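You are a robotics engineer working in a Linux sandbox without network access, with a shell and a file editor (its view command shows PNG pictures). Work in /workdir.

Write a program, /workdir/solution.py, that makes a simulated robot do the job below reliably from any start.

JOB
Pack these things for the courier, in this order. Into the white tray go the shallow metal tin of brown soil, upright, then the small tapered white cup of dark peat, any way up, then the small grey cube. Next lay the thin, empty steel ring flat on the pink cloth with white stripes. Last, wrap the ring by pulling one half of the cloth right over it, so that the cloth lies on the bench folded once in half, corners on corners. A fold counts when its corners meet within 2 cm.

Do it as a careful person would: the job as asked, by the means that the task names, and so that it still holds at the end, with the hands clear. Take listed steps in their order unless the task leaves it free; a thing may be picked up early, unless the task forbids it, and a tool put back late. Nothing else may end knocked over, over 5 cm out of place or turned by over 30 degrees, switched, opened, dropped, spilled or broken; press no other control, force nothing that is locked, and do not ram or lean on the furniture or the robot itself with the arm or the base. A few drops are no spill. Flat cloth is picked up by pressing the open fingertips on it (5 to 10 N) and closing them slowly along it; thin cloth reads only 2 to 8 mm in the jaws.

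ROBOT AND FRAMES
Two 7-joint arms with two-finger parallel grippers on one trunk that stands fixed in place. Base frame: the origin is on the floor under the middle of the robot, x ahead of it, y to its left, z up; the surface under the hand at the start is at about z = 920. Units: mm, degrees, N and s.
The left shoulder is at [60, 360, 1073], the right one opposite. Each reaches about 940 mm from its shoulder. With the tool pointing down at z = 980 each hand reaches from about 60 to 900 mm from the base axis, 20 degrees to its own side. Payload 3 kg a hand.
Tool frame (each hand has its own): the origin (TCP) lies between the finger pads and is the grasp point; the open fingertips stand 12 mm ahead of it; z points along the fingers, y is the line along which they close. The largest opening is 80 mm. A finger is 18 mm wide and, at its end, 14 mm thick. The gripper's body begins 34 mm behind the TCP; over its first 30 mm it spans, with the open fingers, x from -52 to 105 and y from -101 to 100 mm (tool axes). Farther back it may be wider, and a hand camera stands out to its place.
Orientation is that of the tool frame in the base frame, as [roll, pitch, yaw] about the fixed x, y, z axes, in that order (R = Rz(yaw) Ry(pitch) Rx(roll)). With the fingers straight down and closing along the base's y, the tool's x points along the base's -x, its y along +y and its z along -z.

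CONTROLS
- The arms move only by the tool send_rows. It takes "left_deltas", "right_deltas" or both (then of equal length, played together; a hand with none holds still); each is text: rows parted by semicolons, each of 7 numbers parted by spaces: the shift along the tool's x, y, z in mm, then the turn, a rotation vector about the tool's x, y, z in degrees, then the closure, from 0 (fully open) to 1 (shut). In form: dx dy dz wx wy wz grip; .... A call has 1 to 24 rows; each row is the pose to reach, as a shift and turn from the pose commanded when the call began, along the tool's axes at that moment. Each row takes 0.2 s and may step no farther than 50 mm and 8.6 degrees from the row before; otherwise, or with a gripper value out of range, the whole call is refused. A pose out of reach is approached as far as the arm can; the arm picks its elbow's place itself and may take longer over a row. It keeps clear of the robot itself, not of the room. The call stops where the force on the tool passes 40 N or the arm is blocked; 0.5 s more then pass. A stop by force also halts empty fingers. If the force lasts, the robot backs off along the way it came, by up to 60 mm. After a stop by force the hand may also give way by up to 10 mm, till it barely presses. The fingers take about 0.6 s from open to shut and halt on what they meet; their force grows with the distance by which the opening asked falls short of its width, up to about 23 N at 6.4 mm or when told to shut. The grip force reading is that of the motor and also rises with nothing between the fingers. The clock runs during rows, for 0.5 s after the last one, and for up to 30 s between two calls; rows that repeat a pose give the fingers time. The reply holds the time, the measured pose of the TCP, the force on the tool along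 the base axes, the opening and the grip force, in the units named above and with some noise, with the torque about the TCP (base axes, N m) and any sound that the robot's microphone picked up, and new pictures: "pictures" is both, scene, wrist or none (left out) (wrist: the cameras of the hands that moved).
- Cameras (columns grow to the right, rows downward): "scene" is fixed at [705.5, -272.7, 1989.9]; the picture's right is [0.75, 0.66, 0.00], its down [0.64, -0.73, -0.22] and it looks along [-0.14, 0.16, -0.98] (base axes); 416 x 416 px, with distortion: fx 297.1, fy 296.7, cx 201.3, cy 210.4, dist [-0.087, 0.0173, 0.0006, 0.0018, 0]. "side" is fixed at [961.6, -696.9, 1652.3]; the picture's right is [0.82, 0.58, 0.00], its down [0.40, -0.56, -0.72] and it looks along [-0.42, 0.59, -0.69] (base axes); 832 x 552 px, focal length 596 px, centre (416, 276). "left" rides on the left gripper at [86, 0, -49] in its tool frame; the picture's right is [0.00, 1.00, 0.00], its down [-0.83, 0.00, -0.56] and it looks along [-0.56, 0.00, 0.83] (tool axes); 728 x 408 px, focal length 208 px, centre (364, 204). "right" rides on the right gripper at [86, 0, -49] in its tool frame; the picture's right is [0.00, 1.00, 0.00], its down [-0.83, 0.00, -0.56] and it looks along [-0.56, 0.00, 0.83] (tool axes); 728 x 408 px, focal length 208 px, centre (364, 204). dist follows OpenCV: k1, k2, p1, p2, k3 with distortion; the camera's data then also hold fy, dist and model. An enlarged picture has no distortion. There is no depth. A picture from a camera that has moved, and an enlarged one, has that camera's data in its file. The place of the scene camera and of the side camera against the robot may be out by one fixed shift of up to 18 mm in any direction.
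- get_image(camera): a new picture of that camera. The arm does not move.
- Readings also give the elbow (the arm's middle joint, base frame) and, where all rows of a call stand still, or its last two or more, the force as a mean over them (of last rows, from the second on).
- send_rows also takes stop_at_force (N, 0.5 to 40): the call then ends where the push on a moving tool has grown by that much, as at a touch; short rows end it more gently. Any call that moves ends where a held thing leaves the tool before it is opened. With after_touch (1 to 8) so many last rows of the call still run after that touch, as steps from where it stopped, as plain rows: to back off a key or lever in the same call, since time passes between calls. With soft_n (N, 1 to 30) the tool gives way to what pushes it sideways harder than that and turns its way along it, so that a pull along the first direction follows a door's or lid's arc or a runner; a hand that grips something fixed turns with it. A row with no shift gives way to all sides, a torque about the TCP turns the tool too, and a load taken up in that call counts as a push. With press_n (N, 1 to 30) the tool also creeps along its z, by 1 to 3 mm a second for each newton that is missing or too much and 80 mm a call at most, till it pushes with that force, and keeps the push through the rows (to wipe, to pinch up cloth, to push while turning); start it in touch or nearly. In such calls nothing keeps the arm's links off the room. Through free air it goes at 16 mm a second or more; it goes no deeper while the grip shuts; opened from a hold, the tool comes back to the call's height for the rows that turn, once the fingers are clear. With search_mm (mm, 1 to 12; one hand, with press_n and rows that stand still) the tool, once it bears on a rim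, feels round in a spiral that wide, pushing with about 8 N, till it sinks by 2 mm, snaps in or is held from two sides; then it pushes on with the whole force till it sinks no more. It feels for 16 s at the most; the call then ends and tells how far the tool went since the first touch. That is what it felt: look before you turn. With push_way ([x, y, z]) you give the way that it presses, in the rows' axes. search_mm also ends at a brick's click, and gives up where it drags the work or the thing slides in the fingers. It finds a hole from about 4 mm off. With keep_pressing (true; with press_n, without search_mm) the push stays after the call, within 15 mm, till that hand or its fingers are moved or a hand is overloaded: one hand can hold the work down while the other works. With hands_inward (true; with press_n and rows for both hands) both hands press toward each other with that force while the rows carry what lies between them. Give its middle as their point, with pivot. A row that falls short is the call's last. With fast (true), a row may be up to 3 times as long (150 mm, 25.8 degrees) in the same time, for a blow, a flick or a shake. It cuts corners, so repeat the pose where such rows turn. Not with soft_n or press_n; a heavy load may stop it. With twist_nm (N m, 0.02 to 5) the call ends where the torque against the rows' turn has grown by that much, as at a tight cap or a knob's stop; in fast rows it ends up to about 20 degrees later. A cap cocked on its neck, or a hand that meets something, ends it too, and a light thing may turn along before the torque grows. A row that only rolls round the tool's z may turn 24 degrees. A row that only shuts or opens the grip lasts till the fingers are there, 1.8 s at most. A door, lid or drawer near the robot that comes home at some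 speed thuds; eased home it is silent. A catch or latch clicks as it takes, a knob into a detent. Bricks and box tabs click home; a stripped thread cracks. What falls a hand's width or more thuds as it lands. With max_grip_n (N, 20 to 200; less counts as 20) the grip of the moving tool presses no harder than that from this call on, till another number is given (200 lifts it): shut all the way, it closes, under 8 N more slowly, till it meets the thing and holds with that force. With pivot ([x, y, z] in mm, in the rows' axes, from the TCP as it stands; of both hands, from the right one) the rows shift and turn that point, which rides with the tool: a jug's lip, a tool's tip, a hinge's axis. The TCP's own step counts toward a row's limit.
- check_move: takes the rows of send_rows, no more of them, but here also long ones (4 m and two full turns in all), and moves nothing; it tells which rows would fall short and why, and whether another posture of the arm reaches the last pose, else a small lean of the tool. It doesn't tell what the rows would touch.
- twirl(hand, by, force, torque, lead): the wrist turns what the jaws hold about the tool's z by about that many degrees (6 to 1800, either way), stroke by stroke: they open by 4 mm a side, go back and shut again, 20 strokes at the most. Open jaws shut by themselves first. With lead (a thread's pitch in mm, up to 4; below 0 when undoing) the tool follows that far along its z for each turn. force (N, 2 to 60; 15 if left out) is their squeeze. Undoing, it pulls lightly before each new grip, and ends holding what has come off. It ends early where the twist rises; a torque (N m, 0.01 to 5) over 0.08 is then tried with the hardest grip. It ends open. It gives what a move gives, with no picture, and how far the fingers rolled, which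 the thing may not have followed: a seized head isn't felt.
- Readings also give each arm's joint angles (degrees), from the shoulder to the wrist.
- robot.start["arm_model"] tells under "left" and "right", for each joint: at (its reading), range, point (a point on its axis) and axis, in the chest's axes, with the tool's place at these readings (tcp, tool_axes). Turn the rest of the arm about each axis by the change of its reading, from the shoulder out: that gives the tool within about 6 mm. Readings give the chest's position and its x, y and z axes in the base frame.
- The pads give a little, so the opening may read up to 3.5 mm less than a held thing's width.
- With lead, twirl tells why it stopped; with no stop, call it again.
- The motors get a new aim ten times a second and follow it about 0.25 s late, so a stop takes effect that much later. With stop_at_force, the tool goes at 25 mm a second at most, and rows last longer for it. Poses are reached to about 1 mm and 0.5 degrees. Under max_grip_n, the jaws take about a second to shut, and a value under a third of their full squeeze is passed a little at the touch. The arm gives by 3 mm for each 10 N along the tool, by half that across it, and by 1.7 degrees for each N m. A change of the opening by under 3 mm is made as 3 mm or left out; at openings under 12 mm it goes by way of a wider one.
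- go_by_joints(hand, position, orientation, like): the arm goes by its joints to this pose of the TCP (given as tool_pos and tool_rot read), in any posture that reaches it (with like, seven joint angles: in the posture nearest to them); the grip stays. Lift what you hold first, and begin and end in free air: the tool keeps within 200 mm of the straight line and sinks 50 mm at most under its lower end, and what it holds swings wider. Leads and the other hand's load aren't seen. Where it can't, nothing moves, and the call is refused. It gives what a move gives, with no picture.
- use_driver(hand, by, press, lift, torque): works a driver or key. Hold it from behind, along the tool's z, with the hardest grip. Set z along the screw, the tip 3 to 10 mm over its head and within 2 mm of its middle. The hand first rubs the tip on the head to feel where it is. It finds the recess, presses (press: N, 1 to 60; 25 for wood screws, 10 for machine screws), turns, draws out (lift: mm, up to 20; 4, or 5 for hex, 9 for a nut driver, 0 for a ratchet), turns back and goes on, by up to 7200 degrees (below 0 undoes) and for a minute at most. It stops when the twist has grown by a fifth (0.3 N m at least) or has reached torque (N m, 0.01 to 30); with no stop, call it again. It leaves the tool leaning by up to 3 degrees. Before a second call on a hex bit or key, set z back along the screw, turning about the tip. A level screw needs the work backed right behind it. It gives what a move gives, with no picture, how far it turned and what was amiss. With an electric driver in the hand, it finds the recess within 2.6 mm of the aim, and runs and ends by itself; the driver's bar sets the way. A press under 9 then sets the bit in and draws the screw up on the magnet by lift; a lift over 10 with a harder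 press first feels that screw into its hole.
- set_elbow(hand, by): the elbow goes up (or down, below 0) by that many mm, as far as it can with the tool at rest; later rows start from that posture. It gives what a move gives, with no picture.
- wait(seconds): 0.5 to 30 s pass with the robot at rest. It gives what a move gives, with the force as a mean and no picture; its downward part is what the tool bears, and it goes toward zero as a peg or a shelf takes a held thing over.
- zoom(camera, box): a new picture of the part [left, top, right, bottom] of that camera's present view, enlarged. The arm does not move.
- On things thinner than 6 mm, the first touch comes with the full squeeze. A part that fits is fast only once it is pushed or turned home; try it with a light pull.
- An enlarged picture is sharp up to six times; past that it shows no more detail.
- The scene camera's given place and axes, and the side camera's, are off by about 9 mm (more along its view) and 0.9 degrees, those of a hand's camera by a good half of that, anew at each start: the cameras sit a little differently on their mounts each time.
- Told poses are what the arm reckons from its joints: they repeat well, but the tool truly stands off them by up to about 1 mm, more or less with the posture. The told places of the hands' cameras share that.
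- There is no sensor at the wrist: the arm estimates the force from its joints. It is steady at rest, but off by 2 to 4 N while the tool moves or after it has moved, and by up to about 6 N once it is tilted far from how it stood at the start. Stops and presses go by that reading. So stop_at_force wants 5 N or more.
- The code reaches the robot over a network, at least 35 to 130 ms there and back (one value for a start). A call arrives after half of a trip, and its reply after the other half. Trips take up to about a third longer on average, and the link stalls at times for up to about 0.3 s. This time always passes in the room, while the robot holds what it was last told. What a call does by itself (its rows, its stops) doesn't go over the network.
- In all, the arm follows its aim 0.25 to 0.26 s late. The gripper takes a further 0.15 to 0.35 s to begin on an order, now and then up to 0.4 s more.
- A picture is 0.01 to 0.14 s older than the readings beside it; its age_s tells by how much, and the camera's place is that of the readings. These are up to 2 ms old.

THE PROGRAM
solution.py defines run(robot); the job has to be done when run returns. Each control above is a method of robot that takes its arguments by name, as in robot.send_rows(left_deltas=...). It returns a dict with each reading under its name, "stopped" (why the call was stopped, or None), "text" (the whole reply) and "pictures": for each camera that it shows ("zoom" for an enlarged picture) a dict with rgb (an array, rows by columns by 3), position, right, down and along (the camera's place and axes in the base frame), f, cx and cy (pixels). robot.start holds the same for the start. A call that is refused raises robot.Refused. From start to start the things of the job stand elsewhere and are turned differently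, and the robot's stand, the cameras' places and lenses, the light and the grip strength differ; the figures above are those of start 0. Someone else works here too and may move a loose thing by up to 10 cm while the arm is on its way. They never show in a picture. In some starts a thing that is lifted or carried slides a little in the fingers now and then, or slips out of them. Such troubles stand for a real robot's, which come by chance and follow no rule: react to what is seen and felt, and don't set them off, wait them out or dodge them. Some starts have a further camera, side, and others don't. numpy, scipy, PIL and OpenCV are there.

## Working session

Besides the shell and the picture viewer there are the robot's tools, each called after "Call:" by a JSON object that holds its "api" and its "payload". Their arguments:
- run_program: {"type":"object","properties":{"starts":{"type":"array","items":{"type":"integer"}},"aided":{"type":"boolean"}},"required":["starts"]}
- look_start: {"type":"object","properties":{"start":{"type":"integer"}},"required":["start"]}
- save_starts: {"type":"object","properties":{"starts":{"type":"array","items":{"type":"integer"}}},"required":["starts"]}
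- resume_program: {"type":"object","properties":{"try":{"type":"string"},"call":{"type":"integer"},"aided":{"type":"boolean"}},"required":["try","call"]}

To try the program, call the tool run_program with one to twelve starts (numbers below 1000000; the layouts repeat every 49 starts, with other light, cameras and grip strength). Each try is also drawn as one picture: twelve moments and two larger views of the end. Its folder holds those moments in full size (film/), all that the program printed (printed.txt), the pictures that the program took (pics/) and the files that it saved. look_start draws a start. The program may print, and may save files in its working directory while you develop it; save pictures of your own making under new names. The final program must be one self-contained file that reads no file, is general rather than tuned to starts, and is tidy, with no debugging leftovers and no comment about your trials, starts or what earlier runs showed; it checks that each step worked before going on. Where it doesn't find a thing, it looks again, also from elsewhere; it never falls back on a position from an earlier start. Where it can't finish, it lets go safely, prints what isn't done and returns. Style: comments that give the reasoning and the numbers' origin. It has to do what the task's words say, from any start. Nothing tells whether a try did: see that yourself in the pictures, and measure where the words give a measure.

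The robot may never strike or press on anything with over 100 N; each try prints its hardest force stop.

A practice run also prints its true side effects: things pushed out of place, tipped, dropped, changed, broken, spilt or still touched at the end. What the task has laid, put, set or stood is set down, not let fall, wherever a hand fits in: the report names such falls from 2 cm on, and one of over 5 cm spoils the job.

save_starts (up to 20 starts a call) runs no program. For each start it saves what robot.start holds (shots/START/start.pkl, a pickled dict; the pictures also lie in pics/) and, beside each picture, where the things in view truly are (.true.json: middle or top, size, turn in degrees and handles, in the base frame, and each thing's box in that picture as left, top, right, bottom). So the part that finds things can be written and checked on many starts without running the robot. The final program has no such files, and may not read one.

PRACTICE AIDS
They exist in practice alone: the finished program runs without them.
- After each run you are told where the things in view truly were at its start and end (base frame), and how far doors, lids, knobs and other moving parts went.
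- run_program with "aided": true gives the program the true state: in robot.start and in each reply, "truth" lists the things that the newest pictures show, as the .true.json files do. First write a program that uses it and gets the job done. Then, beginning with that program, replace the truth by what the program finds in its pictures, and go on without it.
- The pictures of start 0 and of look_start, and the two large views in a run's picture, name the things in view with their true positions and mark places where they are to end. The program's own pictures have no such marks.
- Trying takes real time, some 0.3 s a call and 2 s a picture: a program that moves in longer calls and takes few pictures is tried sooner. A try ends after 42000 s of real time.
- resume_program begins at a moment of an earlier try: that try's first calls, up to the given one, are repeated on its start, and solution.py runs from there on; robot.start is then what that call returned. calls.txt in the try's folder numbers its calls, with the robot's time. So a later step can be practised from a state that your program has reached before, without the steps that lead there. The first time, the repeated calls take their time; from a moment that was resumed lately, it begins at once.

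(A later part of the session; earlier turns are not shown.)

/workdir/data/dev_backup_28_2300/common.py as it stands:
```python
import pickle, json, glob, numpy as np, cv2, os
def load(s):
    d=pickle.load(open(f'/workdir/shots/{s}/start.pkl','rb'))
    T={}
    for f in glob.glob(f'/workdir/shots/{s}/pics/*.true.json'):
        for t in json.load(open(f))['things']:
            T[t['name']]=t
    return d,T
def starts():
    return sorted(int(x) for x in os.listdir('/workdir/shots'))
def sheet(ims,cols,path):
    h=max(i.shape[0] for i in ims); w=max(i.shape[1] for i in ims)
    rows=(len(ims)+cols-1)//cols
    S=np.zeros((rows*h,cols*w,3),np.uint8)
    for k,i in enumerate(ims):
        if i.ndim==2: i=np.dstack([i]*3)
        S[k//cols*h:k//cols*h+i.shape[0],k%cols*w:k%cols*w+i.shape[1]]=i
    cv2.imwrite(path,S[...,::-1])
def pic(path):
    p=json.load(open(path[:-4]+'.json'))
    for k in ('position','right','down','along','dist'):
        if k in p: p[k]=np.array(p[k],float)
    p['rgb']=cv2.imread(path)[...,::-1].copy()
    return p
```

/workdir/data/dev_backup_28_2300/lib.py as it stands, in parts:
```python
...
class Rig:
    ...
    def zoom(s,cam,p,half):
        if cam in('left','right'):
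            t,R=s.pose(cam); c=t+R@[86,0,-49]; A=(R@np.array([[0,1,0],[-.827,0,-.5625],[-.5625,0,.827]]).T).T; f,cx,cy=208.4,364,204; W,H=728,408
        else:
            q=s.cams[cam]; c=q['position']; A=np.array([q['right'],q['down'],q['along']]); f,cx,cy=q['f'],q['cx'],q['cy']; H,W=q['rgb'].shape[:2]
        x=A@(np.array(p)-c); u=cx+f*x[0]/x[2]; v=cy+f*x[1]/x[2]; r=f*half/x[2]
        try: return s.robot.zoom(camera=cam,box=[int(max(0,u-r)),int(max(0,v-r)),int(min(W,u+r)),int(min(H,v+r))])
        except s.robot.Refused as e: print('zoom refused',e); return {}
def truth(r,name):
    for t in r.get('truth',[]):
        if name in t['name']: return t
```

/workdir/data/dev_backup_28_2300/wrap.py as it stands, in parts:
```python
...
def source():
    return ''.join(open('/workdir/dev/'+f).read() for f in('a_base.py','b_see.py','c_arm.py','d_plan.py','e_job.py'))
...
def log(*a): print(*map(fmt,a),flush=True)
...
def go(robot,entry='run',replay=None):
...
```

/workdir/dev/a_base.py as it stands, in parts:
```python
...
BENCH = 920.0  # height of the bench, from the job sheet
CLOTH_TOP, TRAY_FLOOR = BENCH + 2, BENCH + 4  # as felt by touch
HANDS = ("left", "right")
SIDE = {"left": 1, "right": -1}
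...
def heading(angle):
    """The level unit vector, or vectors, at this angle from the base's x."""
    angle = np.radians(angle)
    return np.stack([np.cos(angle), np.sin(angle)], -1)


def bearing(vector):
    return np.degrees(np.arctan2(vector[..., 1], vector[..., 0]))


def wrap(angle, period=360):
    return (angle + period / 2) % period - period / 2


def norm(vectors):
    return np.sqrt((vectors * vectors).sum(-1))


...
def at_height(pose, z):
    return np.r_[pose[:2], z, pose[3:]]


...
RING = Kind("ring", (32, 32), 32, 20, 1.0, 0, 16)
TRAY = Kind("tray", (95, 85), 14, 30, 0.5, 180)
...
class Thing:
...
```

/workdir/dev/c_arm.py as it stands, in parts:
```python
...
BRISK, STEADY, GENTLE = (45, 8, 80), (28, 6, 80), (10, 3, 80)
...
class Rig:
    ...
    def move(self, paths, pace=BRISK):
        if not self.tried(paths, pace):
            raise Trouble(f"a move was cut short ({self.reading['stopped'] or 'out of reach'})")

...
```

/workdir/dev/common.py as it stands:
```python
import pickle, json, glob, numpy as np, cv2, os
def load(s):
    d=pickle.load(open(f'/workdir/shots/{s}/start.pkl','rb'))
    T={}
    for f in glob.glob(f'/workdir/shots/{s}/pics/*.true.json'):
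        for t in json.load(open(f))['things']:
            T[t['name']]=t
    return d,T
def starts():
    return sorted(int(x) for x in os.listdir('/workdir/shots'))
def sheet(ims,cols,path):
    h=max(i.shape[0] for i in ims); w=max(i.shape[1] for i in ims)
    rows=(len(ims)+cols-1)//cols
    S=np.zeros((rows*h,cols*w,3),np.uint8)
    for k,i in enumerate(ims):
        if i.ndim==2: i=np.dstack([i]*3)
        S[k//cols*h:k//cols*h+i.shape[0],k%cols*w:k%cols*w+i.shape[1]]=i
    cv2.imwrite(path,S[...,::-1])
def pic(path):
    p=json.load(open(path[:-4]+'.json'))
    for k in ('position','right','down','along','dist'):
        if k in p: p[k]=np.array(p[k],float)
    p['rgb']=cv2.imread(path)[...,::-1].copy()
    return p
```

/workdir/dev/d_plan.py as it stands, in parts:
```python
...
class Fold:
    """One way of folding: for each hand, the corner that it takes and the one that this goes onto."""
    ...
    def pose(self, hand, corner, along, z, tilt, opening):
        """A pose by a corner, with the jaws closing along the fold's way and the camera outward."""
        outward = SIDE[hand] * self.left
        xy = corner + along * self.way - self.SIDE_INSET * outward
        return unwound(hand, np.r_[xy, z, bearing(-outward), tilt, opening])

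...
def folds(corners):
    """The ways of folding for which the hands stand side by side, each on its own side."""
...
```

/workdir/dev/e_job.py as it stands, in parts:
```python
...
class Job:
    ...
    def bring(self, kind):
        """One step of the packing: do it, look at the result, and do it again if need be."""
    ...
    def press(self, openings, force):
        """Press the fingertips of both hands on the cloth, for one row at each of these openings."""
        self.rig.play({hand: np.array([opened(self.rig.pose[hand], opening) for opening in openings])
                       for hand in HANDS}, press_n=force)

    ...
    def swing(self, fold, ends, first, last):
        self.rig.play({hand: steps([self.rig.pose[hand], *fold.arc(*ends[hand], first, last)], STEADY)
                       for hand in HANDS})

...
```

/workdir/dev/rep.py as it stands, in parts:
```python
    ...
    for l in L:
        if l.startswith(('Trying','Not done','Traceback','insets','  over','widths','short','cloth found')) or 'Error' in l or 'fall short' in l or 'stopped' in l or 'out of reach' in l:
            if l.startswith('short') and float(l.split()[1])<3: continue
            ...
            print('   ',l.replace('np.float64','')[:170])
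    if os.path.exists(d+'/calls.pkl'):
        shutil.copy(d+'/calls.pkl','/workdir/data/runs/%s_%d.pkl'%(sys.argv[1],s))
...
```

Call:
{"api": "run_program", "payload": {"starts": [83,98,114,76,88,246], "aided": true}}

```text
start 83: the program ran to its end; ended at 176 s after 125 calls; force stops 0; side effects: none; picture: runs/018_start83/film.png
truly, at the start (base frame, mm): wet soil tin middle [330.0, 265.0, 934.0], turned -75.0 degrees; sample tray middle [535.0, 146.0, 935.0], turned -83.0 degrees; peat crucible middle [322.0, 100.0, 940.0], turned -177.0 degrees; test mortar cube middle [341.0, 503.0, 945.0], turned 84.0 degrees; specimen ring middle [732.0, 19.0, 930.0], turned 86.0 degrees; dish cloth middle [511.0, -121.0, 921.0], its own corners [[355.0, 37.0, 921.0], [353.0, -265.0, 921.0], [657.0, -274.0, 921.0], [659.0, 29.0, 921.0]], 100% lying open; island right side top [600.0, -50.0, 920.0], turned -90.0 degrees; rubber bung middle [713.0, 240.0, 934.0], turned -90.0 degrees
truly, at the end (base frame, mm): wet soil tin middle [505.0, 131.0, 938.0], turned -76.0 degrees; sample tray middle [535.0, 146.0, 935.0], turned -83.0 degrees; peat crucible middle [570.0, 125.0, 944.0], turned -147.0 degrees; test mortar cube middle [552.0, 187.0, 949.0], turned 20.0 degrees; specimen ring middle [452.0, -118.0, 931.0], turned 84.0 degrees; dish cloth middle [444.0, -121.0, 925.0], its own corners [[367.0, 35.0, 921.0], [364.0, -267.0, 921.0], [373.0, -261.0, 934.0], [380.0, 28.0, 924.0]], 50% lying open; island right side top [600.0, -50.0, 920.0], turned -90.0 degrees
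truly, parts that move: core cabinet left drawer slides from 0 (shut) to 360 (open) mm: 0 at the start, 0 to 0 on the way, 0 at the end; core cabinet right drawer slides from 0 (shut) to 360 (open) mm: 0 at the start, 0 to 0 on the way, 0 at the end
ok Done: finding the things.
 Done: the tin into the tray.
 Done: the cup into the tray.
 Done: the cube into the tray.
 Trying again: a move was cut short (stopped in row 6 (left hand): the held thing left the tool; the commanded pose is now the measured one).
 Done: the ring onto the cloth.
 Not done: the fold over the ring. Reason: the arms are held up on their way.

start 98: the program ran to its end; ended at 164 s after 108 calls; force stops 0; side effects: none; picture: runs/018_start98/film.png
truly, at the start (base frame, mm): wet soil tin middle [763.0, 356.0, 934.0], turned -86.0 degrees; sample tray middle [783.0, 69.0, 935.0], turned 133.0 degrees; peat crucible middle [462.0, 81.0, 940.0], turned 17.0 degrees; test mortar cube middle [701.0, 192.0, 945.0], turned 165.0 degrees; specimen ring middle [659.0, -435.0, 930.0], turned -85.0 degrees; dish cloth middle [523.0, -129.0, 921.0], its own corners [[525.0, 94.0, 921.0], [310.0, -119.0, 921.0], [519.0, -339.0, 921.0], [734.0, -127.0, 921.0]], 100% lying open; island right side top [636.0, -141.0, 920.0], turned -135.0 degrees; rubber stamp middle [820.0, -424.0, 959.0], turned -45.0 degrees
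truly, at the end (base frame, mm): wet soil tin middle [749.0, 55.0, 938.0], turned 5.0 degrees; sample tray middle [783.0, 69.0, 935.0], turned 133.0 degrees; peat crucible middle [789.0, 111.0, 944.0], turned -74.0 degrees; test mortar cube middle [824.0, 42.0, 949.0], turned 135.0 degrees; specimen ring middle [563.0, -85.0, 931.0], turned -84.0 degrees; dish cloth middle [570.0, -80.0, 925.0], its own corners [[515.0, 88.0, 921.0], [510.0, 64.0, 939.0], [714.0, -135.0, 933.0], [727.0, -128.0, 921.0]], 50% lying open; island right side top [636.0, -141.0, 920.0], turned -135.0 degrees; rubber bung middle [920.0, -15.0, 934.0], turned -135.0 degrees; red clay sample bag middle [990.0, -170.0, 929.0]; rubber stamp middle [820.0, -424.0, 959.0], turned -45.0 degrees
ok Done: finding the things.
 Done: the tin into the tray.
 Done: the cup into the tray.
 Done: the cube into the tray.
 Done: the ring onto the cloth.
 Not done: the fold over the ring. Reason: the arms find no way there.

start 114: the program ran to its end; ended at 161 s after 119 calls; force stops 0; side effects: none; picture: runs/018_start114/film.png
truly, at the start (base frame, mm): wet soil tin middle [704.0, 205.0, 934.0], turned 40.0 degrees; sample tray middle [715.0, 12.0, 935.0], turned -47.0 degrees; peat crucible middle [579.0, 120.0, 940.0], turned 12.0 degrees; test mortar cube middle [705.0, 374.0, 945.0], turned -64.0 degrees; specimen ring middle [677.0, -226.0, 930.0], turned -21.0 degrees; dish cloth middle [452.0, -129.0, 921.0], its own corners [[455.0, 94.0, 921.0], [239.0, -119.0, 921.0], [448.0, -339.0, 921.0], [664.0, -127.0, 921.0]], 100% lying open; island right side top [566.0, -141.0, 920.0], turned -135.0 degrees; rubber stamp middle [750.0, -424.0, 959.0], turned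 -45.0 degrees
truly, at the end (base frame, mm): wet soil tin middle [687.0, -10.0, 938.0], turned 40.0 degrees; sample tray middle [715.0, 12.0, 935.0], turned -47.0 degrees; peat crucible middle [724.0, 54.0, 944.0], turned -79.0 degrees; test mortar cube middle [761.0, -9.0, 949.0], turned -28.0 degrees; specimen ring middle [416.0, -84.0, 931.0], turned -19.0 degrees; dish cloth middle [408.0, -82.0, 925.0], its own corners [[460.0, 84.0, 921.0], [249.0, -131.0, 921.0], [257.0, -132.0, 931.0], [467.0, 69.0, 924.0]], 50% lying open; island right side top [566.0, -141.0, 920.0], turned -135.0 degrees
truly, parts that move: core cabinet left drawer slides from 0 (shut) to 360 (open) mm: 0 at the start, 0 to 0 on the way, 0 at the end; core cabinet right drawer slides from 0 (shut) to 360 (open) mm: 0 at the start, 0 to 0 on the way, 0 at the end
ok Done: finding the things.
 Done: the tin into the tray.
 Done: the cup into the tray.
 Done: the cube into the tray.
 Done: the ring onto the cloth.
 Not done: the fold over the ring. Reason: the arms find no way there.

start 76: the program ran to its end; ended at 4 s after 2 calls; force stops 0; side effects: none; picture: runs/018_start76/film.png
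truly, at the start (base frame, mm): wet soil tin middle [442.0, 91.0, 934.0], turned -74.0 degrees; sample tray middle [580.0, 63.0, 935.0], turned -90.0 degrees; peat crucible middle [365.0, -13.0, 940.0], turned 75.0 degrees; test mortar cube middle [375.0, 398.0, 945.0], turned 72.0 degrees; specimen ring middle [726.0, 0.0, 930.0], turned -89.0 degrees; dish cloth middle [561.0, -221.0, 921.0], its own corners [[405.0, -63.0, 921.0], [403.0, -365.0, 921.0], [707.0, -374.0, 921.0], [709.0, -71.0, 921.0]], 100% lying open; island right side top [650.0, -150.0, 920.0], turned -90.0 degrees; rubber bung middle [740.0, 123.0, 934.0], turned -90.0 degrees
truly, at the end (base frame, mm): wet soil tin middle [442.0, 91.0, 934.0], turned -74.0 degrees; sample tray middle [580.0, 63.0, 935.0], turned -90.0 degrees; peat crucible middle [365.0, -13.0, 940.0], turned 75.0 degrees; test mortar cube middle [375.0, 398.0, 945.0], turned 72.0 degrees; specimen ring middle [726.0, 0.0, 930.0], turned -89.0 degrees; dish cloth middle [561.0, -221.0, 921.0], its own corners [[405.0, -63.0, 921.0], [403.0, -365.0, 921.0], [707.0, -374.0, 921.0], [709.0, -71.0, 921.0]], 100% lying open; island right side top [650.0, -150.0, 920.0], turned -90.0 degrees; rubber bung middle [740.0, 123.0, 934.0], turned -90.0 degrees
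ok Not done: finding the things; the tin into the tray; the cup into the tray; the cube into the tray; the ring onto the cloth; the fold over the ring. Reason: a move was cut short (out of reach).

start 88: the program ran to its end; ended at 4 s after 2 calls; force stops 0; side effects: none; picture: runs/018_start88/film.png
truly, at the start (base frame, mm): wet soil tin middle [469.0, 110.0, 934.0], turned -46.0 degrees; sample tray middle [656.0, 144.0, 935.0], turned 2.0 degrees; peat crucible middle [416.0, -156.0, 940.0], turned 75.0 degrees; test mortar cube middle [492.0, 202.0, 945.0], turned 3.0 degrees; specimen ring middle [826.0, -34.0, 930.0], turned 66.0 degrees; dish cloth middle [611.0, -171.0, 921.0], its own corners [[455.0, -13.0, 921.0], [453.0, -315.0, 921.0], [757.0, -324.0, 921.0], [759.0, -21.0, 921.0]], 100% lying open; island right side top [700.0, -100.0, 920.0], turned -90.0 degrees; rubber bung middle [817.0, 190.0, 934.0], turned -90.0 degrees
truly, at the end (base frame, mm): wet soil tin middle [469.0, 110.0, 934.0], turned -46.0 degrees; sample tray middle [656.0, 144.0, 935.0], turned 2.0 degrees; peat crucible middle [416.0, -156.0, 940.0], turned 75.0 degrees; test mortar cube middle [492.0, 202.0, 945.0], turned 3.0 degrees; specimen ring middle [826.0, -34.0, 930.0], turned 66.0 degrees; dish cloth middle [611.0, -171.0, 921.0], its own corners [[455.0, -13.0, 921.0], [453.0, -315.0, 921.0], [757.0, -324.0, 921.0], [759.0, -21.0, 921.0]], 100% lying open; island right side top [700.0, -100.0, 920.0], turned -90.0 degrees; rubber bung middle [817.0, 190.0, 934.0], turned -90.0 degrees
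ok Not done: finding the things; the tin into the tray; the cup into the tray; the cube into the tray; the ring onto the cloth; the fold over the ring. Reason: a move was cut short (out of reach).

start 246: the program ran to its end; ended at 155 s after 121 calls; force stops 0; side effects: none; picture: runs/018_start246/film.png
truly, at the start (base frame, mm): wet soil tin middle [386.0, 203.0, 934.0], turned 10.0 degrees; sample tray middle [569.0, 159.0, 935.0], turned 4.0 degrees; peat crucible middle [416.0, 130.0, 940.0], turned 168.0 degrees; test mortar cube middle [422.0, 290.0, 945.0], turned -90.0 degrees; specimen ring middle [817.0, 20.0, 930.0], turned -51.0 degrees; dish cloth middle [511.0, -121.0, 921.0], its own corners [[355.0, 38.0, 921.0], [353.0, -265.0, 921.0], [657.0, -273.0, 921.0], [659.0, 29.0, 921.0]], 100% lying open; island right side top [600.0, -50.0, 920.0], turned -90.0 degrees; rubber bung middle [725.0, 240.0, 934.0], turned -90.0 degrees; rubber stamp middle [930.0, -120.0, 959.0], turned 0.0 degrees
truly, at the end (base frame, mm): wet soil tin middle [515.0, 204.0, 938.0], turned 33.0 degrees; sample tray middle [569.0, 159.0, 935.0], turned 4.0 degrees; peat crucible middle [544.0, 134.0, 944.0], turned 125.0 degrees; test mortar cube middle [600.0, 173.0, 949.0], turned -149.0 degrees; specimen ring middle [447.0, -115.0, 931.0], turned -55.0 degrees; dish cloth middle [442.0, -118.0, 925.0], its own corners [[369.0, 42.0, 921.0], [357.0, -260.0, 921.0], [364.0, -253.0, 928.0], [377.0, 28.0, 924.0]], 51% lying open; island right side top [600.0, -50.0, 920.0], turned -90.0 degrees; rubber bung middle [725.0, 240.0, 934.0], turned -90.0 degrees
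truly, parts that move: core cabinet left drawer slides from 0 (shut) to 360 (open) mm: 0 at the start, 0 to 0 on the way, 0 at the end; core cabinet right drawer slides from 0 (shut) to 360 (open) mm: 0 at the start, 0 to 0 on the way, 0 at the end
ok Done: finding the things.
 Trying again: a move was cut short (stopped in row 6 (left hand): the held thing left the tool; the commanded pose is now the measured one).
 Done: the tin into the tray.
 Done: the cup into the tray.
 Trying again: a move was cut short (stopped in row 6 (left hand): the held thing left the tool; the commanded pose is now the measured one).
 Done: the cube into the tray.
 Done: the ring onto the cloth.
 Not done: the fold over the ring. Reason: the arms find no way there.
```

```bash
cd /workdir/dev; python rep.py 018 | cut -c1-200; cd ../runs; python - <<'E'
import cv2,glob,numpy as np
im=cv2.imread('/workdir/runs/018_start98/film.png'); print(im.shape)
E
```

```text
== 114 (layout 16) done 5 calls 119 ['wall 1066.20 cpu 28.38']
        #39 t56.1 rows 10 l [722.   51.2 955.1] F[0. 0. 1.] w42.9 g26 stopped in row 10 (left hand): the force on the tool changed by as muc
        #67 t101.1 rows 10 l [750.8  -3.3 965.2] F[-2. -2. -3.] w49.9 g26 stopped in row 10 (left hand): the force on the tool changed by as muc
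    short 7.20
        #85 t124.2 rows 11 r [407.9 -77.2 936.3] F[0. 1. 2.] w61.2 g18 stopped in row 11 (right hand): the force on the tool changed by as mu
    insets {'left': (16.748657983229894), 'right': (15.562186474577551)}
        #109 check left hand would fall short: row 5, 6 (row 5: the arm would meet the other arm; short by 10.0 mm and 2.0 degrees; another posture of the arm reaches the las
    right hand would fall short: row 5, 6 (row 5: the arm would meet the other arm; short by 15.0 mm and 3.0 degrees; another posture of the arm reaches the last pose)
        #110 check right hand would fall short: row 8, 9, 10, 11, 12 (row 8: the arm would meet the other arm; short by 7.0 mm and 1.0 degrees; another posture of the arm rea
        #111 check left hand would fall short: row 11, 12 (row 11: the arm would meet the other arm; short by 26.0 mm and 5.0 degrees; another posture of the arm reaches the 
        #113 t160.4 rows 14 l [ 475.7   28.6 1148.2] F[ 1. -2. -1.] w29.9 g0 r [ 302.3 -136.3 1149. ] F[-0.  1. -4.] w29.9 g0 stopped in row 11 (left hand): the arm was block
        #114 check left hand would fall short: row 4, 5 (row 4: the arm would meet the other arm; short by 19.0 mm and 2.0 degrees; another posture of the arm reaches the las
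    right hand would fall short: row 4, 5 (row 4: the arm would meet the other arm; short by 17.0 mm and 2.0 degrees; another posture of the arm reaches the last pose)
        #115 check right hand would fall short: row 8, 9, 10 (row 8: the arm would meet the other arm; short by 10.0 mm and 1.0 degrees; another posture of the arm reaches th
        #116 check left hand would fall short: row 9, 10 (row 9: the arm would meet the other arm; short by 27.0 mm and 4.0 degrees; another posture of the arm reaches the la
        #117 check left hand would fall short: row 5, 6, 7, 8 (row 5: the arm would meet the other arm; short by 6.0 mm and 2.0 degrees; another posture of the arm reaches th
    right hand would fall short: row 7 (row 7: the arm would meet the other arm; short by 4.0 mm and 1.0 degrees; another posture of the arm reaches the last pose)
        #118 check right hand would fall short: row 18, 19, 20, 21 (row 18: the arm would meet the other arm; short by 8.0 mm and 0.0 degrees; another posture of the arm reac
        #119 check left hand would fall short: row 19, 20, 21 (row 19: the arm would meet the other arm; short by 37.0 mm and 0.0 degrees; another posture of the arm reaches 
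    Not done: the fold over the ring. Reason: the arms find no way there.
    TRUE MISS [(([-7., 15., -3.]), (16.8)), (([ -8.,   1., -10.]), (12.8))]
== 246 (layout 1) done 5 calls 121 ['wall 1015.78 cpu 28.66']
        #19 t26.8 rows 10 l [511.2 192.8 983.5] F[-1. -0. -0.] w9.9 g0 stopped in row 6 (left hand): the held thing left the tool; the comman
    Trying again: a move was cut short (stopped in row 6 (left hand): the held thing left the tool; the commanded pose is now the measured one).
        #39 t52.2 rows 10 l [545.  131.6 957.8] F[-0.  1.  1.] w43.4 g31 stopped in row 10 (left hand): the force on the tool changed by as muc
    short 3.80
        #51 t66.8 rows 6 l [ 423.4  291.1 1000.2] F[ 1. -1. -0.] w40.2 g0 stopped in row 6 (left hand): the held thing left the tool; the comman
    Trying again: a move was cut short (stopped in row 6 (left hand): the held thing left the tool; the commanded pose is now the measured one).
    insets {'left': (15.927935020715529), 'right': (16.19465726480527)}
        #114 check left hand would fall short: row 5, 6 (row 5: the arm would meet the other arm; short by 16.0 mm and 3.0 degrees; another posture of the arm reaches the las
    right hand would fall short: row 5 (row 5: the arm would meet the other arm; short by 9.0 mm and 2.0 degrees; another posture of the arm reaches the last pose)
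        #115 check right hand would fall short: row 11, 12 (row 11: the arm would meet the other arm; short by 22.0 mm and 4.0 degrees; another posture of the arm reaches the
        #116 check left hand would fall short: row 11, 12 (row 11: the arm would meet the other arm; short by 24.0 mm and 5.0 degrees; another posture of the arm reaches the 
        #117 check left hand would fall short: row 10, 11 (row 10: the arm would meet the other arm; short by 20.0 mm and 5.0 degrees; another posture of the arm reaches the 
    right hand would fall short: row 10 (row 10: the arm would meet the other arm; short by 10.0 mm and 2.0 degrees; another posture of the arm reaches the last pose)
        #118 check right hand would fall short: row 18, 19, 20, 21 (row 18: the arm would meet the other arm; short by 11.0 mm and 3.0 degrees; another posture of the arm rea
        #119 check left hand would fall short: row 18, 19, 20, 21 (row 18: the arm would meet the other arm; short by 4.0 mm and 1.0 degrees; another posture of the arm reach
    Not done: the fold over the ring. Reason: the arms find no way there.
    TRUE MISS [(([-8., 14., -3.]), (16.4)), (([-7., -7., -7.]), (12.1))]
== 76 (layout 27) done 0 calls 2 ['wall 12.59 cpu 0.70']
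        #2 t3.6 rows 13 l [ 553.5  -25.1 1253.3] F[-1. -1. -2.] w80.0 g0 r [ 566.9 -522.9 1259.5] F[-1. -2. -0.] w80.0 g0  left hand out of reach, approached as far as the ar
    Not done: finding the things; the tin into the tray; the cup into the tray; the cube into the tray; the ring onto the cloth; the fold over the ring. Reason: a move was cu
    TRUE MISS [(([  2., 302.,   0.]), (302.0)), (([  -2., -303.,    0.]), (303.0))]
== 83 (layout 34) done 5 calls 125 ['wall 1122.09 cpu 28.59']
        #57 t87.3 rows 10 l [546.2 204.5 959.9] F[ 2.  0. -3.] w50.0 g37 stopped in row 10 (left hand): the force on the tool changed by as muc
        #70 t102.3 rows 6 l [729.3  17.6 980.7] F[ 2. -1. -1.] w53.3 g0 stopped in row 6 (left hand): the held thing left the tool; the comman
    Trying again: a move was cut short (stopped in row 6 (left hand): the held thing left the tool; the commanded pose is now the measured one).
    insets {'left': (17.164106290973145), 'right': (18.611233761671112)}
        #118 t171.5 rows 6 l [ 429.2    6.8 1068.5] F[3. 0. 1.] w29.9 g0 r [ 425.4 -236.4 1069. ] F[-0.  0. -0.] w29.9 g0 stopped in row 6 (left hand): the arm was blocked (a
        #120 t172.8 rows 4 l [ 432.3    3.  1079.9] F[-0. -1. -0.] w29.9 g0 r [ 429.4 -236.4 1080.4] F[-2.  1. -1.] w29.9 g0 stopped in row 3 (left hand): the arm was blocked
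        #121 check left hand would fall short: row 1, 2 (row 1: the arm would meet the other arm; short by 4.0 mm and 1.0 degrees; no clear posture reaches the last pose from
        #122 check left hand would fall short: row 3, 4 (row 3: the arm would meet the other arm; short by 4.0 mm and 1.0 degrees; no clear posture reaches the last pose from
        #123 check right hand would fall short: row 3, 4 (row 3: the arm would meet the other arm; short by 4.0 mm and 1.0 degrees; no clear posture reaches the last pose fro
        #125 t175.6 rows 12 l [ 432.8    3.4 1229.8] F[ 1. -2.  1.] w29.9 g0 r [ 427.7 -236.6 1230.9] F[-2. -0. -1.] w29.9 g0 stopped in row 6 (left hand): the arm was blocke
    Not done: the fold over the ring. Reason: the arms are held up on their way.
    TRUE MISS [(([-13.,   7.,  -3.]), (15.1)), (([ -9.,  -6., -13.]), (16.9))]
== 88 (layout 39) done 0 calls 2 ['wall 12.57 cpu 0.69']
        #2 t3.6 rows 13 l [ 610.5   43.2 1250.3] F[-0.  1.  1.] w79.9 g0 r [ 619.2 -474.3 1259.9] F[ 0.  1. -0.] w79.9 g0  left hand out of reach, approached as far as the ar
    Not done: finding the things; the tin into the tray; the cup into the tray; the cube into the tray; the ring onto the cloth; the fold over the ring. Reason: a move was cu
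    TRUE MISS [(([  2., 302.,   0.]), (302.0)), (([  -2., -303.,    0.]), (303.0))]
== 98 (layout 0) done 5 calls 108 ['wall 1085.80 cpu 26.92']
        #74 t115.6 rows 10 r [569.7 -78.8 937.3] F[-1.  1.  2.] w61.1 g20 stopped in row 10 (right hand): the force on the tool changed by as mu
        #79 check left hand would fall short: row 14, 15, 16, 17 (row 14: the arm would meet the other arm; short by 12.0 mm and 0.0 degrees; no clear posture reaches the las
        #80 check left hand would fall short: row 8, 9, 10, 11 (row 8: the arm would meet the other arm; short by 28.0 mm and 1.0 degrees; no clear posture reaches the last p
    insets {'left': (16.998398532395957), 'right': (15.33246838529349)}
        #101 check left hand would fall short: row 5, 6 (row 5: the arm would meet the other arm; short by 14.0 mm and 3.0 degrees; no clear posture reaches the last pose fro
    right hand would fall short: row 5 (row 5: the arm would meet the other arm; short by 10.0 mm and 2.0 degrees; another posture of the arm reaches the last pose)
        #102 check right hand would fall short: row 11, 12 (row 11: the arm would meet the other arm; short by 22.0 mm and 4.0 degrees; another posture of the arm reaches the
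        #103 check left hand would fall short: row 10, 11, 12 (row 10: the arm would meet the other arm; short by 25.0 mm and 5.0 degrees; no clear posture reaches the last p
        #104 check left hand would fall short: row 7 (row 7: the arm would meet the other arm; short by 4.0 mm and 4.0 degrees; no clear posture reaches the last pose from he
        #105 check right hand would fall short: row 14, 16, 17, 18, 19, 20, 21 (row 14: the arm would meet the other arm; short by 37.0 mm and 0.0 degrees; another posture of
        #106 check left hand would fall short: row 16, 17, 18, 19, 20, 21 (row 16: the arm would meet the other arm; short by 4.0 mm and 3.0 degrees; no clear posture reaches
    Not done: the fold over the ring. Reason: the arms find no way there.
    TRUE MISS [(([  5.,  24., -18.]), (30.4)), (([-13.,  -7.,  12.]), (19.0))]
(1000, 1280, 3)
```

View /workdir/runs/018_start98/film.png

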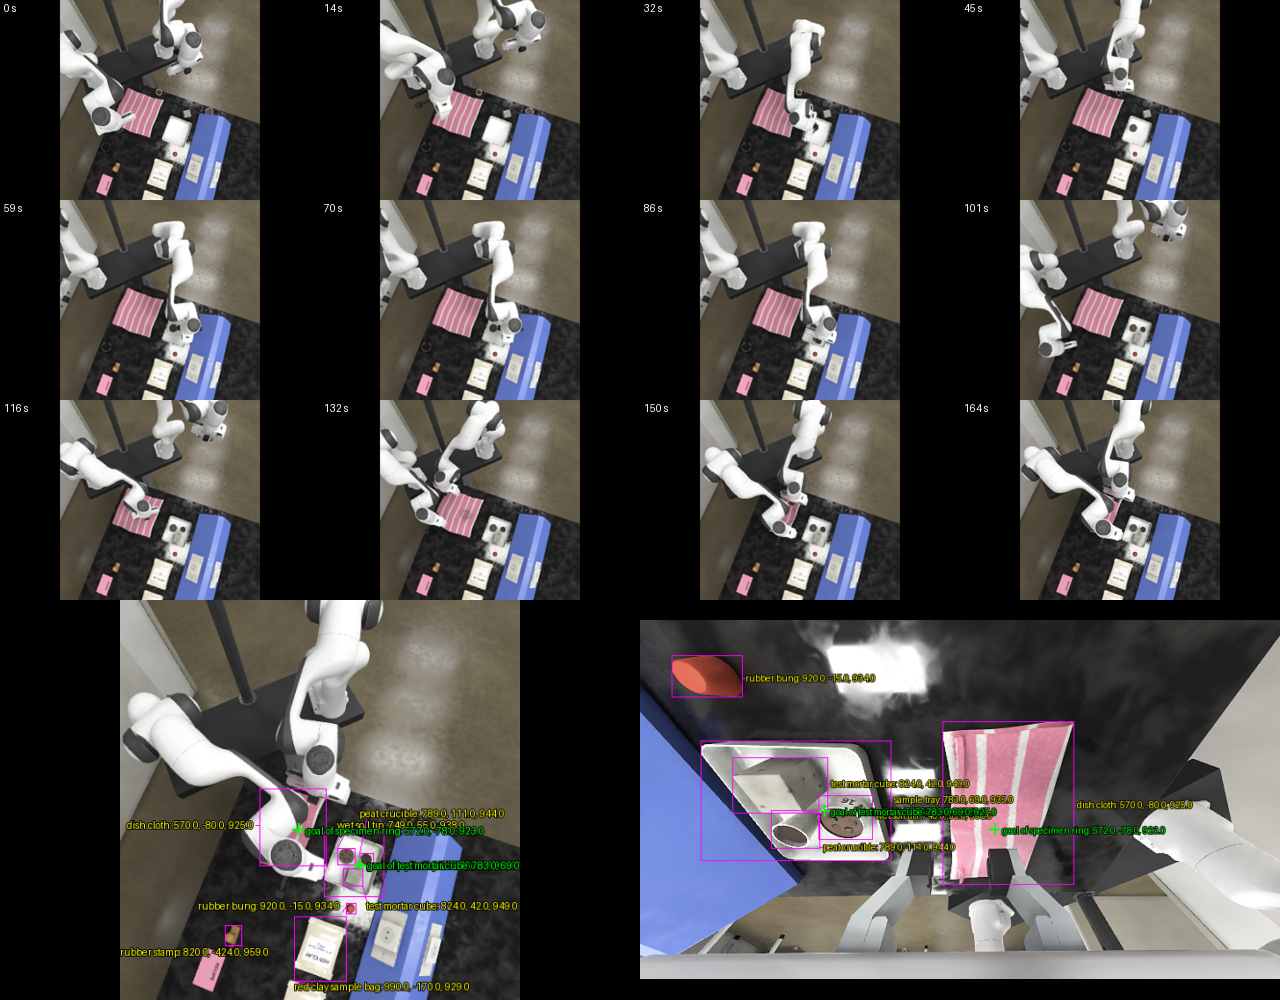

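```bash
cd /workdir/dev; sed -i "s/ or 'fall short' in l or 'stopped' in l or 'out of reach' in l:/ or ('stopped' in l and 'force on the tool changed' not in l and 'left the tool' not in l) or 'out of reach' in l:/; s/    if os.path.exists/    print('    checks failed',sum('check' in l and 'fall short' in l for l in L))\n    if os.path.exists/" rep.py; python - <<'E'
import cv2,glob,numpy as np
from common import sheet
ims=[cv2.imread('/workdir/runs/018_start%d/film.png'%s)[620:980,640:,::-1] for s in (83,98,114,246)]
sheet(ims,2,'/workdir/view/a.png')
E
for s in 246 98; do sed -n '/^insets/,/check/p' ../runs/018_start$s/log.txt | cut -c1-170; done
```

```text
insets {'left': np.float64(15.927935020715529), 'right': np.float64(16.19465726480527)}
fold {'left': (array([644.2,  -2.4, 934. , -91.3,   0. ,  28. ]), array([412.2,   2.7, 947. , -91.3,   0. ,  28. ])), 'right': (array([ 641.3, -243.3,  934. ,   88.7,    
    #100 t127.6 rows 4 l [644.4  -2.6 937.8] F[-2. -0. -1.] w27.7 g0 r [ 641.5 -243.1  938. ] F[-1.  1.  1.] w27.5 g0 
    #101 t129.2 rows 5 l [644.5  -2.8 933.8] F[-2. -0.  6.] w27.7 g0 r [ 641.5 -243.   933.7] F[-1.  2.  6.] w27.5 g0 
    #102 t134.3 rows 9 l [644.3  -3.6 933.8] F[-2. -2.  7.] w1.9 g31 r [ 642.  -243.2  933.6] F[0. 2. 7.] w1.9 g31 
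      TRUTH specimen ring [ 447. -115.  931.] yaw -55.0 tilt 0
      TRUTH dish cloth [ 370.   42.  921.  357. -261.  921.  646. -265.  934.  654.   27.  921.]
widths [1.9, 1.9]
    #103 t136.8 rows 9 l [ 528.6   -0.2 1041.6] F[-1. -2. -1.] w1.9 g31 r [ 522.3 -240.6 1041.2] F[2. 2. 0.] w1.9 g31 
      TRUTH dish cloth [ 369.   42.  921.  357. -261.  921.  531. -260. 1038.  539.   30. 1024.]
widths [1.9, 1.9]
  cloth shift [358.4  36.5] 0.95 [13.5  4. ] [5 2]
  cloth shift [ 354.4 -264.4] 0.95 [5.5 4.5] [3 1]
    #107 t139.4 rows 9 l [425.8   6.6 946.6] F[-0. -2. -0.] w1.9 g31 r [ 410.5 -233.1  947.6] F[1. 2. 1.] w1.9 g31 
      TRUTH dish cloth [ 369.   42.  921.  357. -261.  921.  416. -255.  947.  437.   36.  929.]
widths [1.9, 1.9]
    #108 t142.7 rows 5 l [426.2   6.6 946.8] F[ 0. -0.  0.] w40.0 g0 r [ 410.6 -233.   947.7] F[0. 0. 2.] w39.8 g0 
      TRUTH dish cloth [ 369.   42.  921.  357. -261.  921.  393. -258.  947.  436.   27.  923.]
    #109 t145.3 rows 10 l [378.8   7.6 965.2] F[ 0. -2. -0.] w40.0 g0 r [ 363.4 -232.5  964.7] F[ 3. -0. -0.] w39.8 g0 
      TRUTH dish cloth [ 369.   42.  921.  357. -261.  921.  369. -257.  931.  379.   28.  932.]
    #110 t148.3 rows 9 l [390.    7.3 937.1] F[ 0. -0. -1.] w0.0 g24 r [ 374.6 -232.4  936.7] F[1. 2. 2.] w0.0 g24 
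      TRUTH dish cloth [ 369.   42.  921.  358. -259.  921.  366. -253.  922.  377.   28.  925.]
    #111 t149.7 rows 4 l [390.5   6.9 934.7] F[0. 1. 9.] w0.0 g24 r [ 374.8 -232.   934.8] F[2. 0. 7.] w0.0 g24 
    #112 t151.2 rows 5 l [389.1   8.  997.3] F[ 1. -1. -1.] w0.0 g24 r [ 374.2 -232.9  998.5] F[1. 1. 0.] w0.0 g24 
      TRUTH dish cloth [ 369.   42.  921.  357. -260.  921.  364. -253.  928.  377.   28.  924.]
    #113 t152.2 rows 2 l [389.3   7.  999.5] F[ 0. -1. -1.] w30.1 g0 r [ 374.7 -232.3  999.4] F[1. 1. 0.] w30.1 g0 
    #114 check left hand would fall short: row 5, 6 (row 5: the arm would meet the other arm; short by 16.0 mm and 3.0 degrees; another posture of the arm reaches the las
insets {'left': np.float64(16.998398532395957), 'right': np.float64(15.33246838529349)}
fold {'left': (array([ 345. , -128.2,  934. ,  -46.1,    0. ,   28. ]), array([508.4,  28.8, 947. , -46.1,   0. ,  28. ])), 'right': (array([ 509.5, -305.1,  934. ,  133.
    #87 t130.6 rows 4 l [ 345.3 -128.3  939. ] F[1. 2. 0.] w27.7 g0 r [ 509.4 -305.3  938.5] F[1. 2. 2.] w28.2 g0 
    #88 t132.2 rows 5 l [ 345.7 -128.7  933.8] F[0. 2. 7.] w27.7 g0 r [ 509.  -305.2  933.7] F[-0.  2.  4.] w28.3 g0 
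    #89 t142.2 rows 9 l [ 345.7 -128.8  933.8] F[1. 2. 6.] w2.0 g42 r [ 509.3 -304.7  933.6] F[0. 2. 7.] w2.0 g42 
      TRUTH specimen ring [563. -85. 931.] yaw -84.0 tilt 0
      TRUTH dish cloth [ 515.   85.  921.  316. -117.  921.  519. -335.  922.  726. -135.  921.]
widths [2.0, 2.0]
    #90 t144.6 rows 9 l [ 426.5  -49.7 1042.1] F[ 2.  0. -2.] w1.8 g43 r [ 594.  -224.9 1043.6] F[-2. -0.  1.] w2.0 g42 
      TRUTH dish cloth [ 516.   85.  921.  397.  -37. 1024.  608. -254. 1027.  726. -134.  921.]
widths [1.8, 2.0]
  cloth shift [525.8  89.8] 0.97 [-8.1 -8.6] [2 3]
  cloth shift [ 733.8 -128.6] 0.97 [-9.9 -6.7] [3 3]
    #94 t147.5 rows 9 l [500.7  19.9 946.6] F[0. 0. 1.] w1.8 g42 r [ 669.2 -148.5  948.6] F[2. 0. 2.] w2.0 g42 
      TRUTH dish cloth [ 516.   86.  921.  473.   35.  928.  684. -177.  931.  726. -134.  921.]
widths [1.8, 2.0]
    #95 t149.9 rows 5 l [501.1  20.7 947.6] F[1. 0. 0.] w39.8 g0 r [ 669.1 -148.7  945.4] F[-0.  2.  1.] w39.9 g0 
      TRUTH dish cloth [ 516.   86.  921.  481.   27.  947.  677. -166.  948.  726. -134.  921.]
    #96 t152.6 rows 10 l [534.3  52.3 965.1] F[ 0. -1.  0.] w39.8 g0 r [ 703.  -116.4  965.2] F[2. 1. 1.] w39.9 g0 
      TRUTH dish cloth [ 516.   86.  921.  509.   65.  940.  715. -138.  939.  726. -134.  921.]
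    #97 t155.6 rows 9 l [526.7  44.9 936.5] F[ 0.  1. -0.] w0.0 g33 r [ 695.3 -124.   937.2] F[3. 1. 2.] w0.0 g33 
      TRUTH dish cloth [ 515.   88.  921.  511.   53.  939.  709. -137.  933.  727. -129.  921.]
    #98 t157.0 rows 4 l [527.4  44.  934.9] F[-0.  1.  8.] w0.0 g33 r [ 695.4 -123.4  935.4] F[-1.  0.  6.] w0.0 g33 
      TRUTH dish cloth [ 516.   88.  921.  509.   47.  937.  712. -138.  927.  727. -128.  921.]
    #99 t158.6 rows 5 l [526.4  45.6 996.1] F[ 0. -0. -1.] w0.0 g32 r [ 695.2 -123.8  997.1] F[1. 1. 1.] w0.0 g33 
      TRUTH dish cloth [ 515.   88.  921.  510.   64.  939.  714. -135.  933.  727. -128.  921.]
    #100 t160.2 rows 2 l [526.6  44.4 999.8] F[ 0.  1. -0.] w30.0 g0 r [ 695.2 -123.9 1000. ] F[0. 1. 1.] w30.0 g0 
    #101 check left hand would fall short: row 5, 6 (row 5: the arm would meet the other arm; short by 14.0 mm and 3.0 degrees; no clear posture reaches the last pose fro
```

View /workdir/view/a.png

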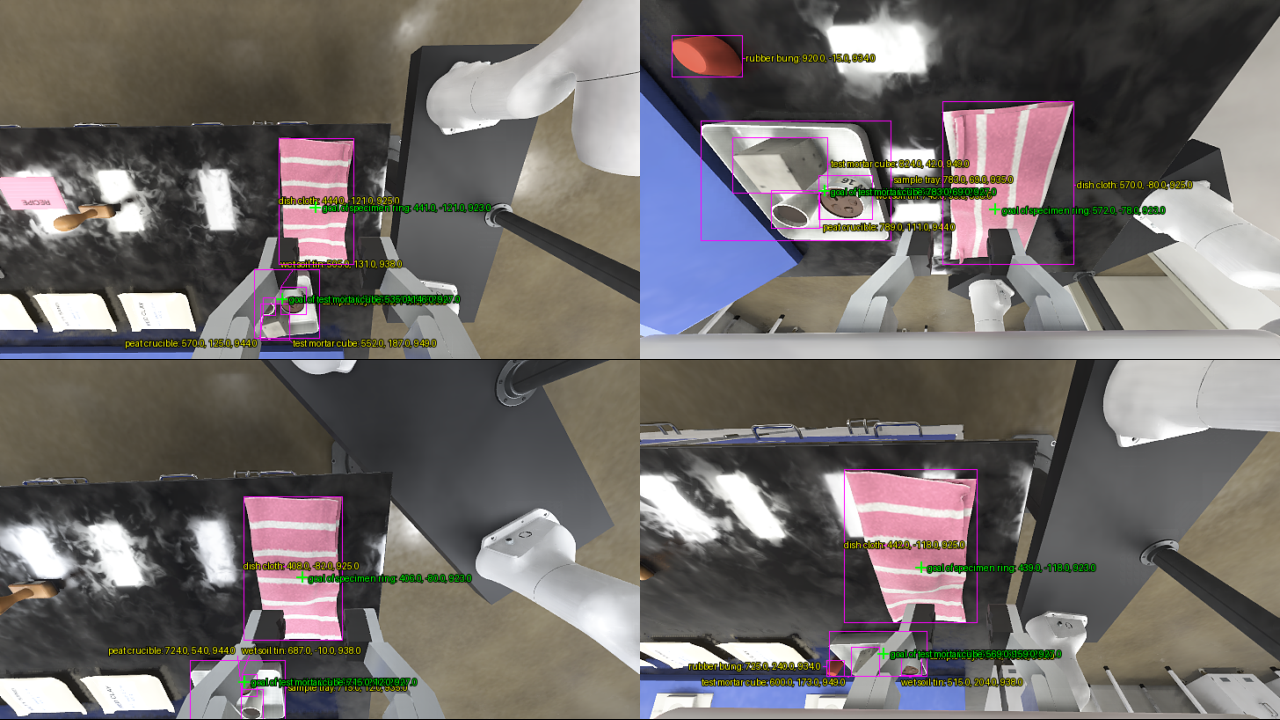

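```bash
cd /workdir/dev; mv fold_results.txt fold_results_017.txt; cat > x_fold.py <<'E'
"""Fold experiments with the truth, ring included. Variants are drawn in turn from variants.json."""
import json, fcntl, os, types, numpy as np, cv2
def draw():
    with open('/workdir/dev/variants.json','r+') as f:
        fcntl.flock(f,fcntl.LOCK_EX); L=json.load(f); s=os.getcwd().split('start')[-1]
        if isinstance(L,dict): return L[s]
        v=L[0]; f.seek(0); f.truncate(); json.dump(L[1:]+L[:1],f)
    return v
BULGE={(3,2):3.8,(2,3):1.4,(1,2):.7,(2,1):1,(0,1):-2,(1,0):-.3,(3,0):-2,(0,3):-3}
STD=[['m',0,13,40,0],['m',0,7,40,0],['m',47,7,40,0],['m',47,31,40,0],['m',36,31,0,0],['m',36,3,0,0],['p',7],['m',36,66,0,0]]
def entry(robot,G):
    globals().update({k:v for k,v in G.items() if not k.startswith('__')})
    P=dict(inset=17,side=30,opening=28,z=947,lead=36,ring=42,arc=105,pinch=7,way=None,seq=STD,snap=1)
    v=draw(); P.update(v); log('VARIANT',v)
    job=Job(robot); rig=job.rig
    def corners(): return robot.truth['dish cloth'].reshape(4,3).copy()
    K=corners(); order=np.argsort(bearing(K[:,:2]-K[:,:2].mean(0)))
    Fold.EDGE_INSET,Fold.SIDE_INSET,Fold.OPENING,Fold.RELEASE_Z,Fold.LEAD,Fold.ARC=P['inset'],P['side'],P['opening'],P['z'],P['lead'],P['arc']
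    Fold.ring_place=lambda s:s.middle+P['ring']*s.way
    T={t['name']:t for t in robot.start['truth']}
    job.things={k:Thing(k,np.array(T[n]['centre'][:2],float),T[n].get('yaw',0)) for k,n in ((RING,'specimen ring'),(TRAY,'sample tray'))}
    job.cloth=types.SimpleNamespace(corners=K[order,:2],middle=K[:,:2].mean(0)); job.ground=ConvexHull([*K[:,:2],*(t.xy for t in job.things.values())])
    def update(*a):
        if rig.load['left'] is None and rig.load['right'] is None: job.things[RING]=Thing(RING,robot.truth['specimen ring'][:2].astype(float))
        return list(job.things)
    job.update=job.search=update; job.look=lambda *a:[]; job.cloth_in_place=lambda v:True
    job.way=heading(P['way']) if P['way'] is not None else min(folds(K[order,:2]),key=lambda f:sum(f.ends(h,job.fixed)[0] for h in HANDS)+0.1*f.way[0]).way
    if P['ring']: job.bring(RING)
    fold=job.fold()
    src={h:norm(K[:,:2]-fold.source[h]).argmin() for h in HANDS}; tgt={h:norm(K[:,:2]-fold.target[h]).argmin() for h in HANDS}
    for h,o in (HANDS,HANDS[::-1]): fold.inset[h]-=BULGE[src[h],src[o]]
    ends={h:list(fold.ends(h,job.fixed)[1:]) for h in HANDS}
    out=[]; ims=[]
    def note(name,ref=None,snap=False):
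        for t in rig.reading['truth']:
            if 'own_corners' in t: K=np.array(t['own_corners'])
        s=name.ljust(16)
        for h in HANDS:
            base=K[tgt[h],:2] if ref is None else ref[h][:2]; d=K[src[h],:2]-base
            s+='|%4.0f %3.0f %3.0f '%(d@fold.way,d@fold.left*SIDE[h],K[src[h],2]-921)
            if ref is None: s+='=%.0f '%norm(K[src[h]]-K[tgt[h]])
        out.append(s); log(s)
        if snap and P['snap']:
            im=np.vstack([cv2.resize(robot.zoom(camera=h,box=[214,110,514,278])['pictures']['zoom']['rgb'],(300,168),interpolation=cv2.INTER_AREA)[:,::SIDE[h]] for h in HANDS]).copy()
            cv2.putText(im,name,(3,12),0,0.45,(0,255,0),1); ims.append(im)
        return K
    job.go({h:at_height(ends[h][0],BENCH+60) for h in HANDS})
    rig.move({h:[at_height(ends[h][0],fold.PINCH_Z+4)] for h in HANDS},STEADY)
    job.press([fold.OPENING]*5,P['pinch'])
    job.press([*np.linspace(fold.OPENING,0,9)[1:],0],P['pinch'])
    job.swing(fold,ends,20,90); K=note('top',{h:rig.pose[h] for h in HANDS})
    for h in HANDS: ends[h][1][:2]+=K[tgt[h],:2]-fold.target[h]
    job.swing(fold,ends,100,180)
    base={h:rig.pose[h].copy() for h in HANDS}; note('land',base,True)
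    for step in P['seq']:
        if step[0] in 'mMq':
            _,a,up,o,w=step
            rig.move({h:[np.r_[base[h][:2]+a*fold.way+w*SIDE[h]*fold.left,CLOTH_TOP+12+up,base[h][3:5],o]] for h in HANDS},(14,3,12))
        elif step[0]=='p': job.press([rig.pose['left'][5]]*4,step[1])
        if step[0]!='q': note(' '.join(map(str,step)),base,True)
    note('MISS')
    if ims: cv2.imwrite('snaps.png',np.hstack(ims)[...,::-1])
    with open('/workdir/dev/fold_results.txt','a') as f:
        f.write('== %s way %.0f src %s %s\n'%(os.getcwd().split('/')[-1],bearing(fold.way),[int(src[h]) for h in HANDS],{k:x for k,x in v.items() if k!='seq'})+'\n'.join(out)+'\n')
E
cat > t_snap.py <<'E'
import sys,glob,cv2,numpy as np
from common import sheet
ims=[cv2.imread(f'/workdir/runs/{sys.argv[1]}_start{s}/snaps.png')[...,::-1] for s in sys.argv[2:]]
sheet(ims,1,'/workdir/view/a.png')
E
python - <<'E'
import json
A=[['m',0,13,40,0],['q',0,7,40,0],['m',25,7,40,0],['m',47,7,40,0],['q',47,31,40,0],['q',36,31,0,0],['q',36,3,0,0],['p',7],['m',36,50,0,0]]
B=[['m',0,13,40,0],['q',0,6,40,0],['m',47,6,40,0],['m',67,5,40,0],['p',7],['m',67,50,40,0]]
json.dump({'0':dict(way=44,seq=A),'49':dict(way=44,seq=B),'1':dict(seq=A),'50':dict(seq=B)},open('/workdir/dev/variants.json','w'))
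E
cat > ../solution.py <<'E'
import sys; sys.path.insert(0,'/workdir/dev')
import wrap, x_fold
def run(robot):
    wrap.go(robot, x_fold.entry)
E
```

```text
(no output)
```

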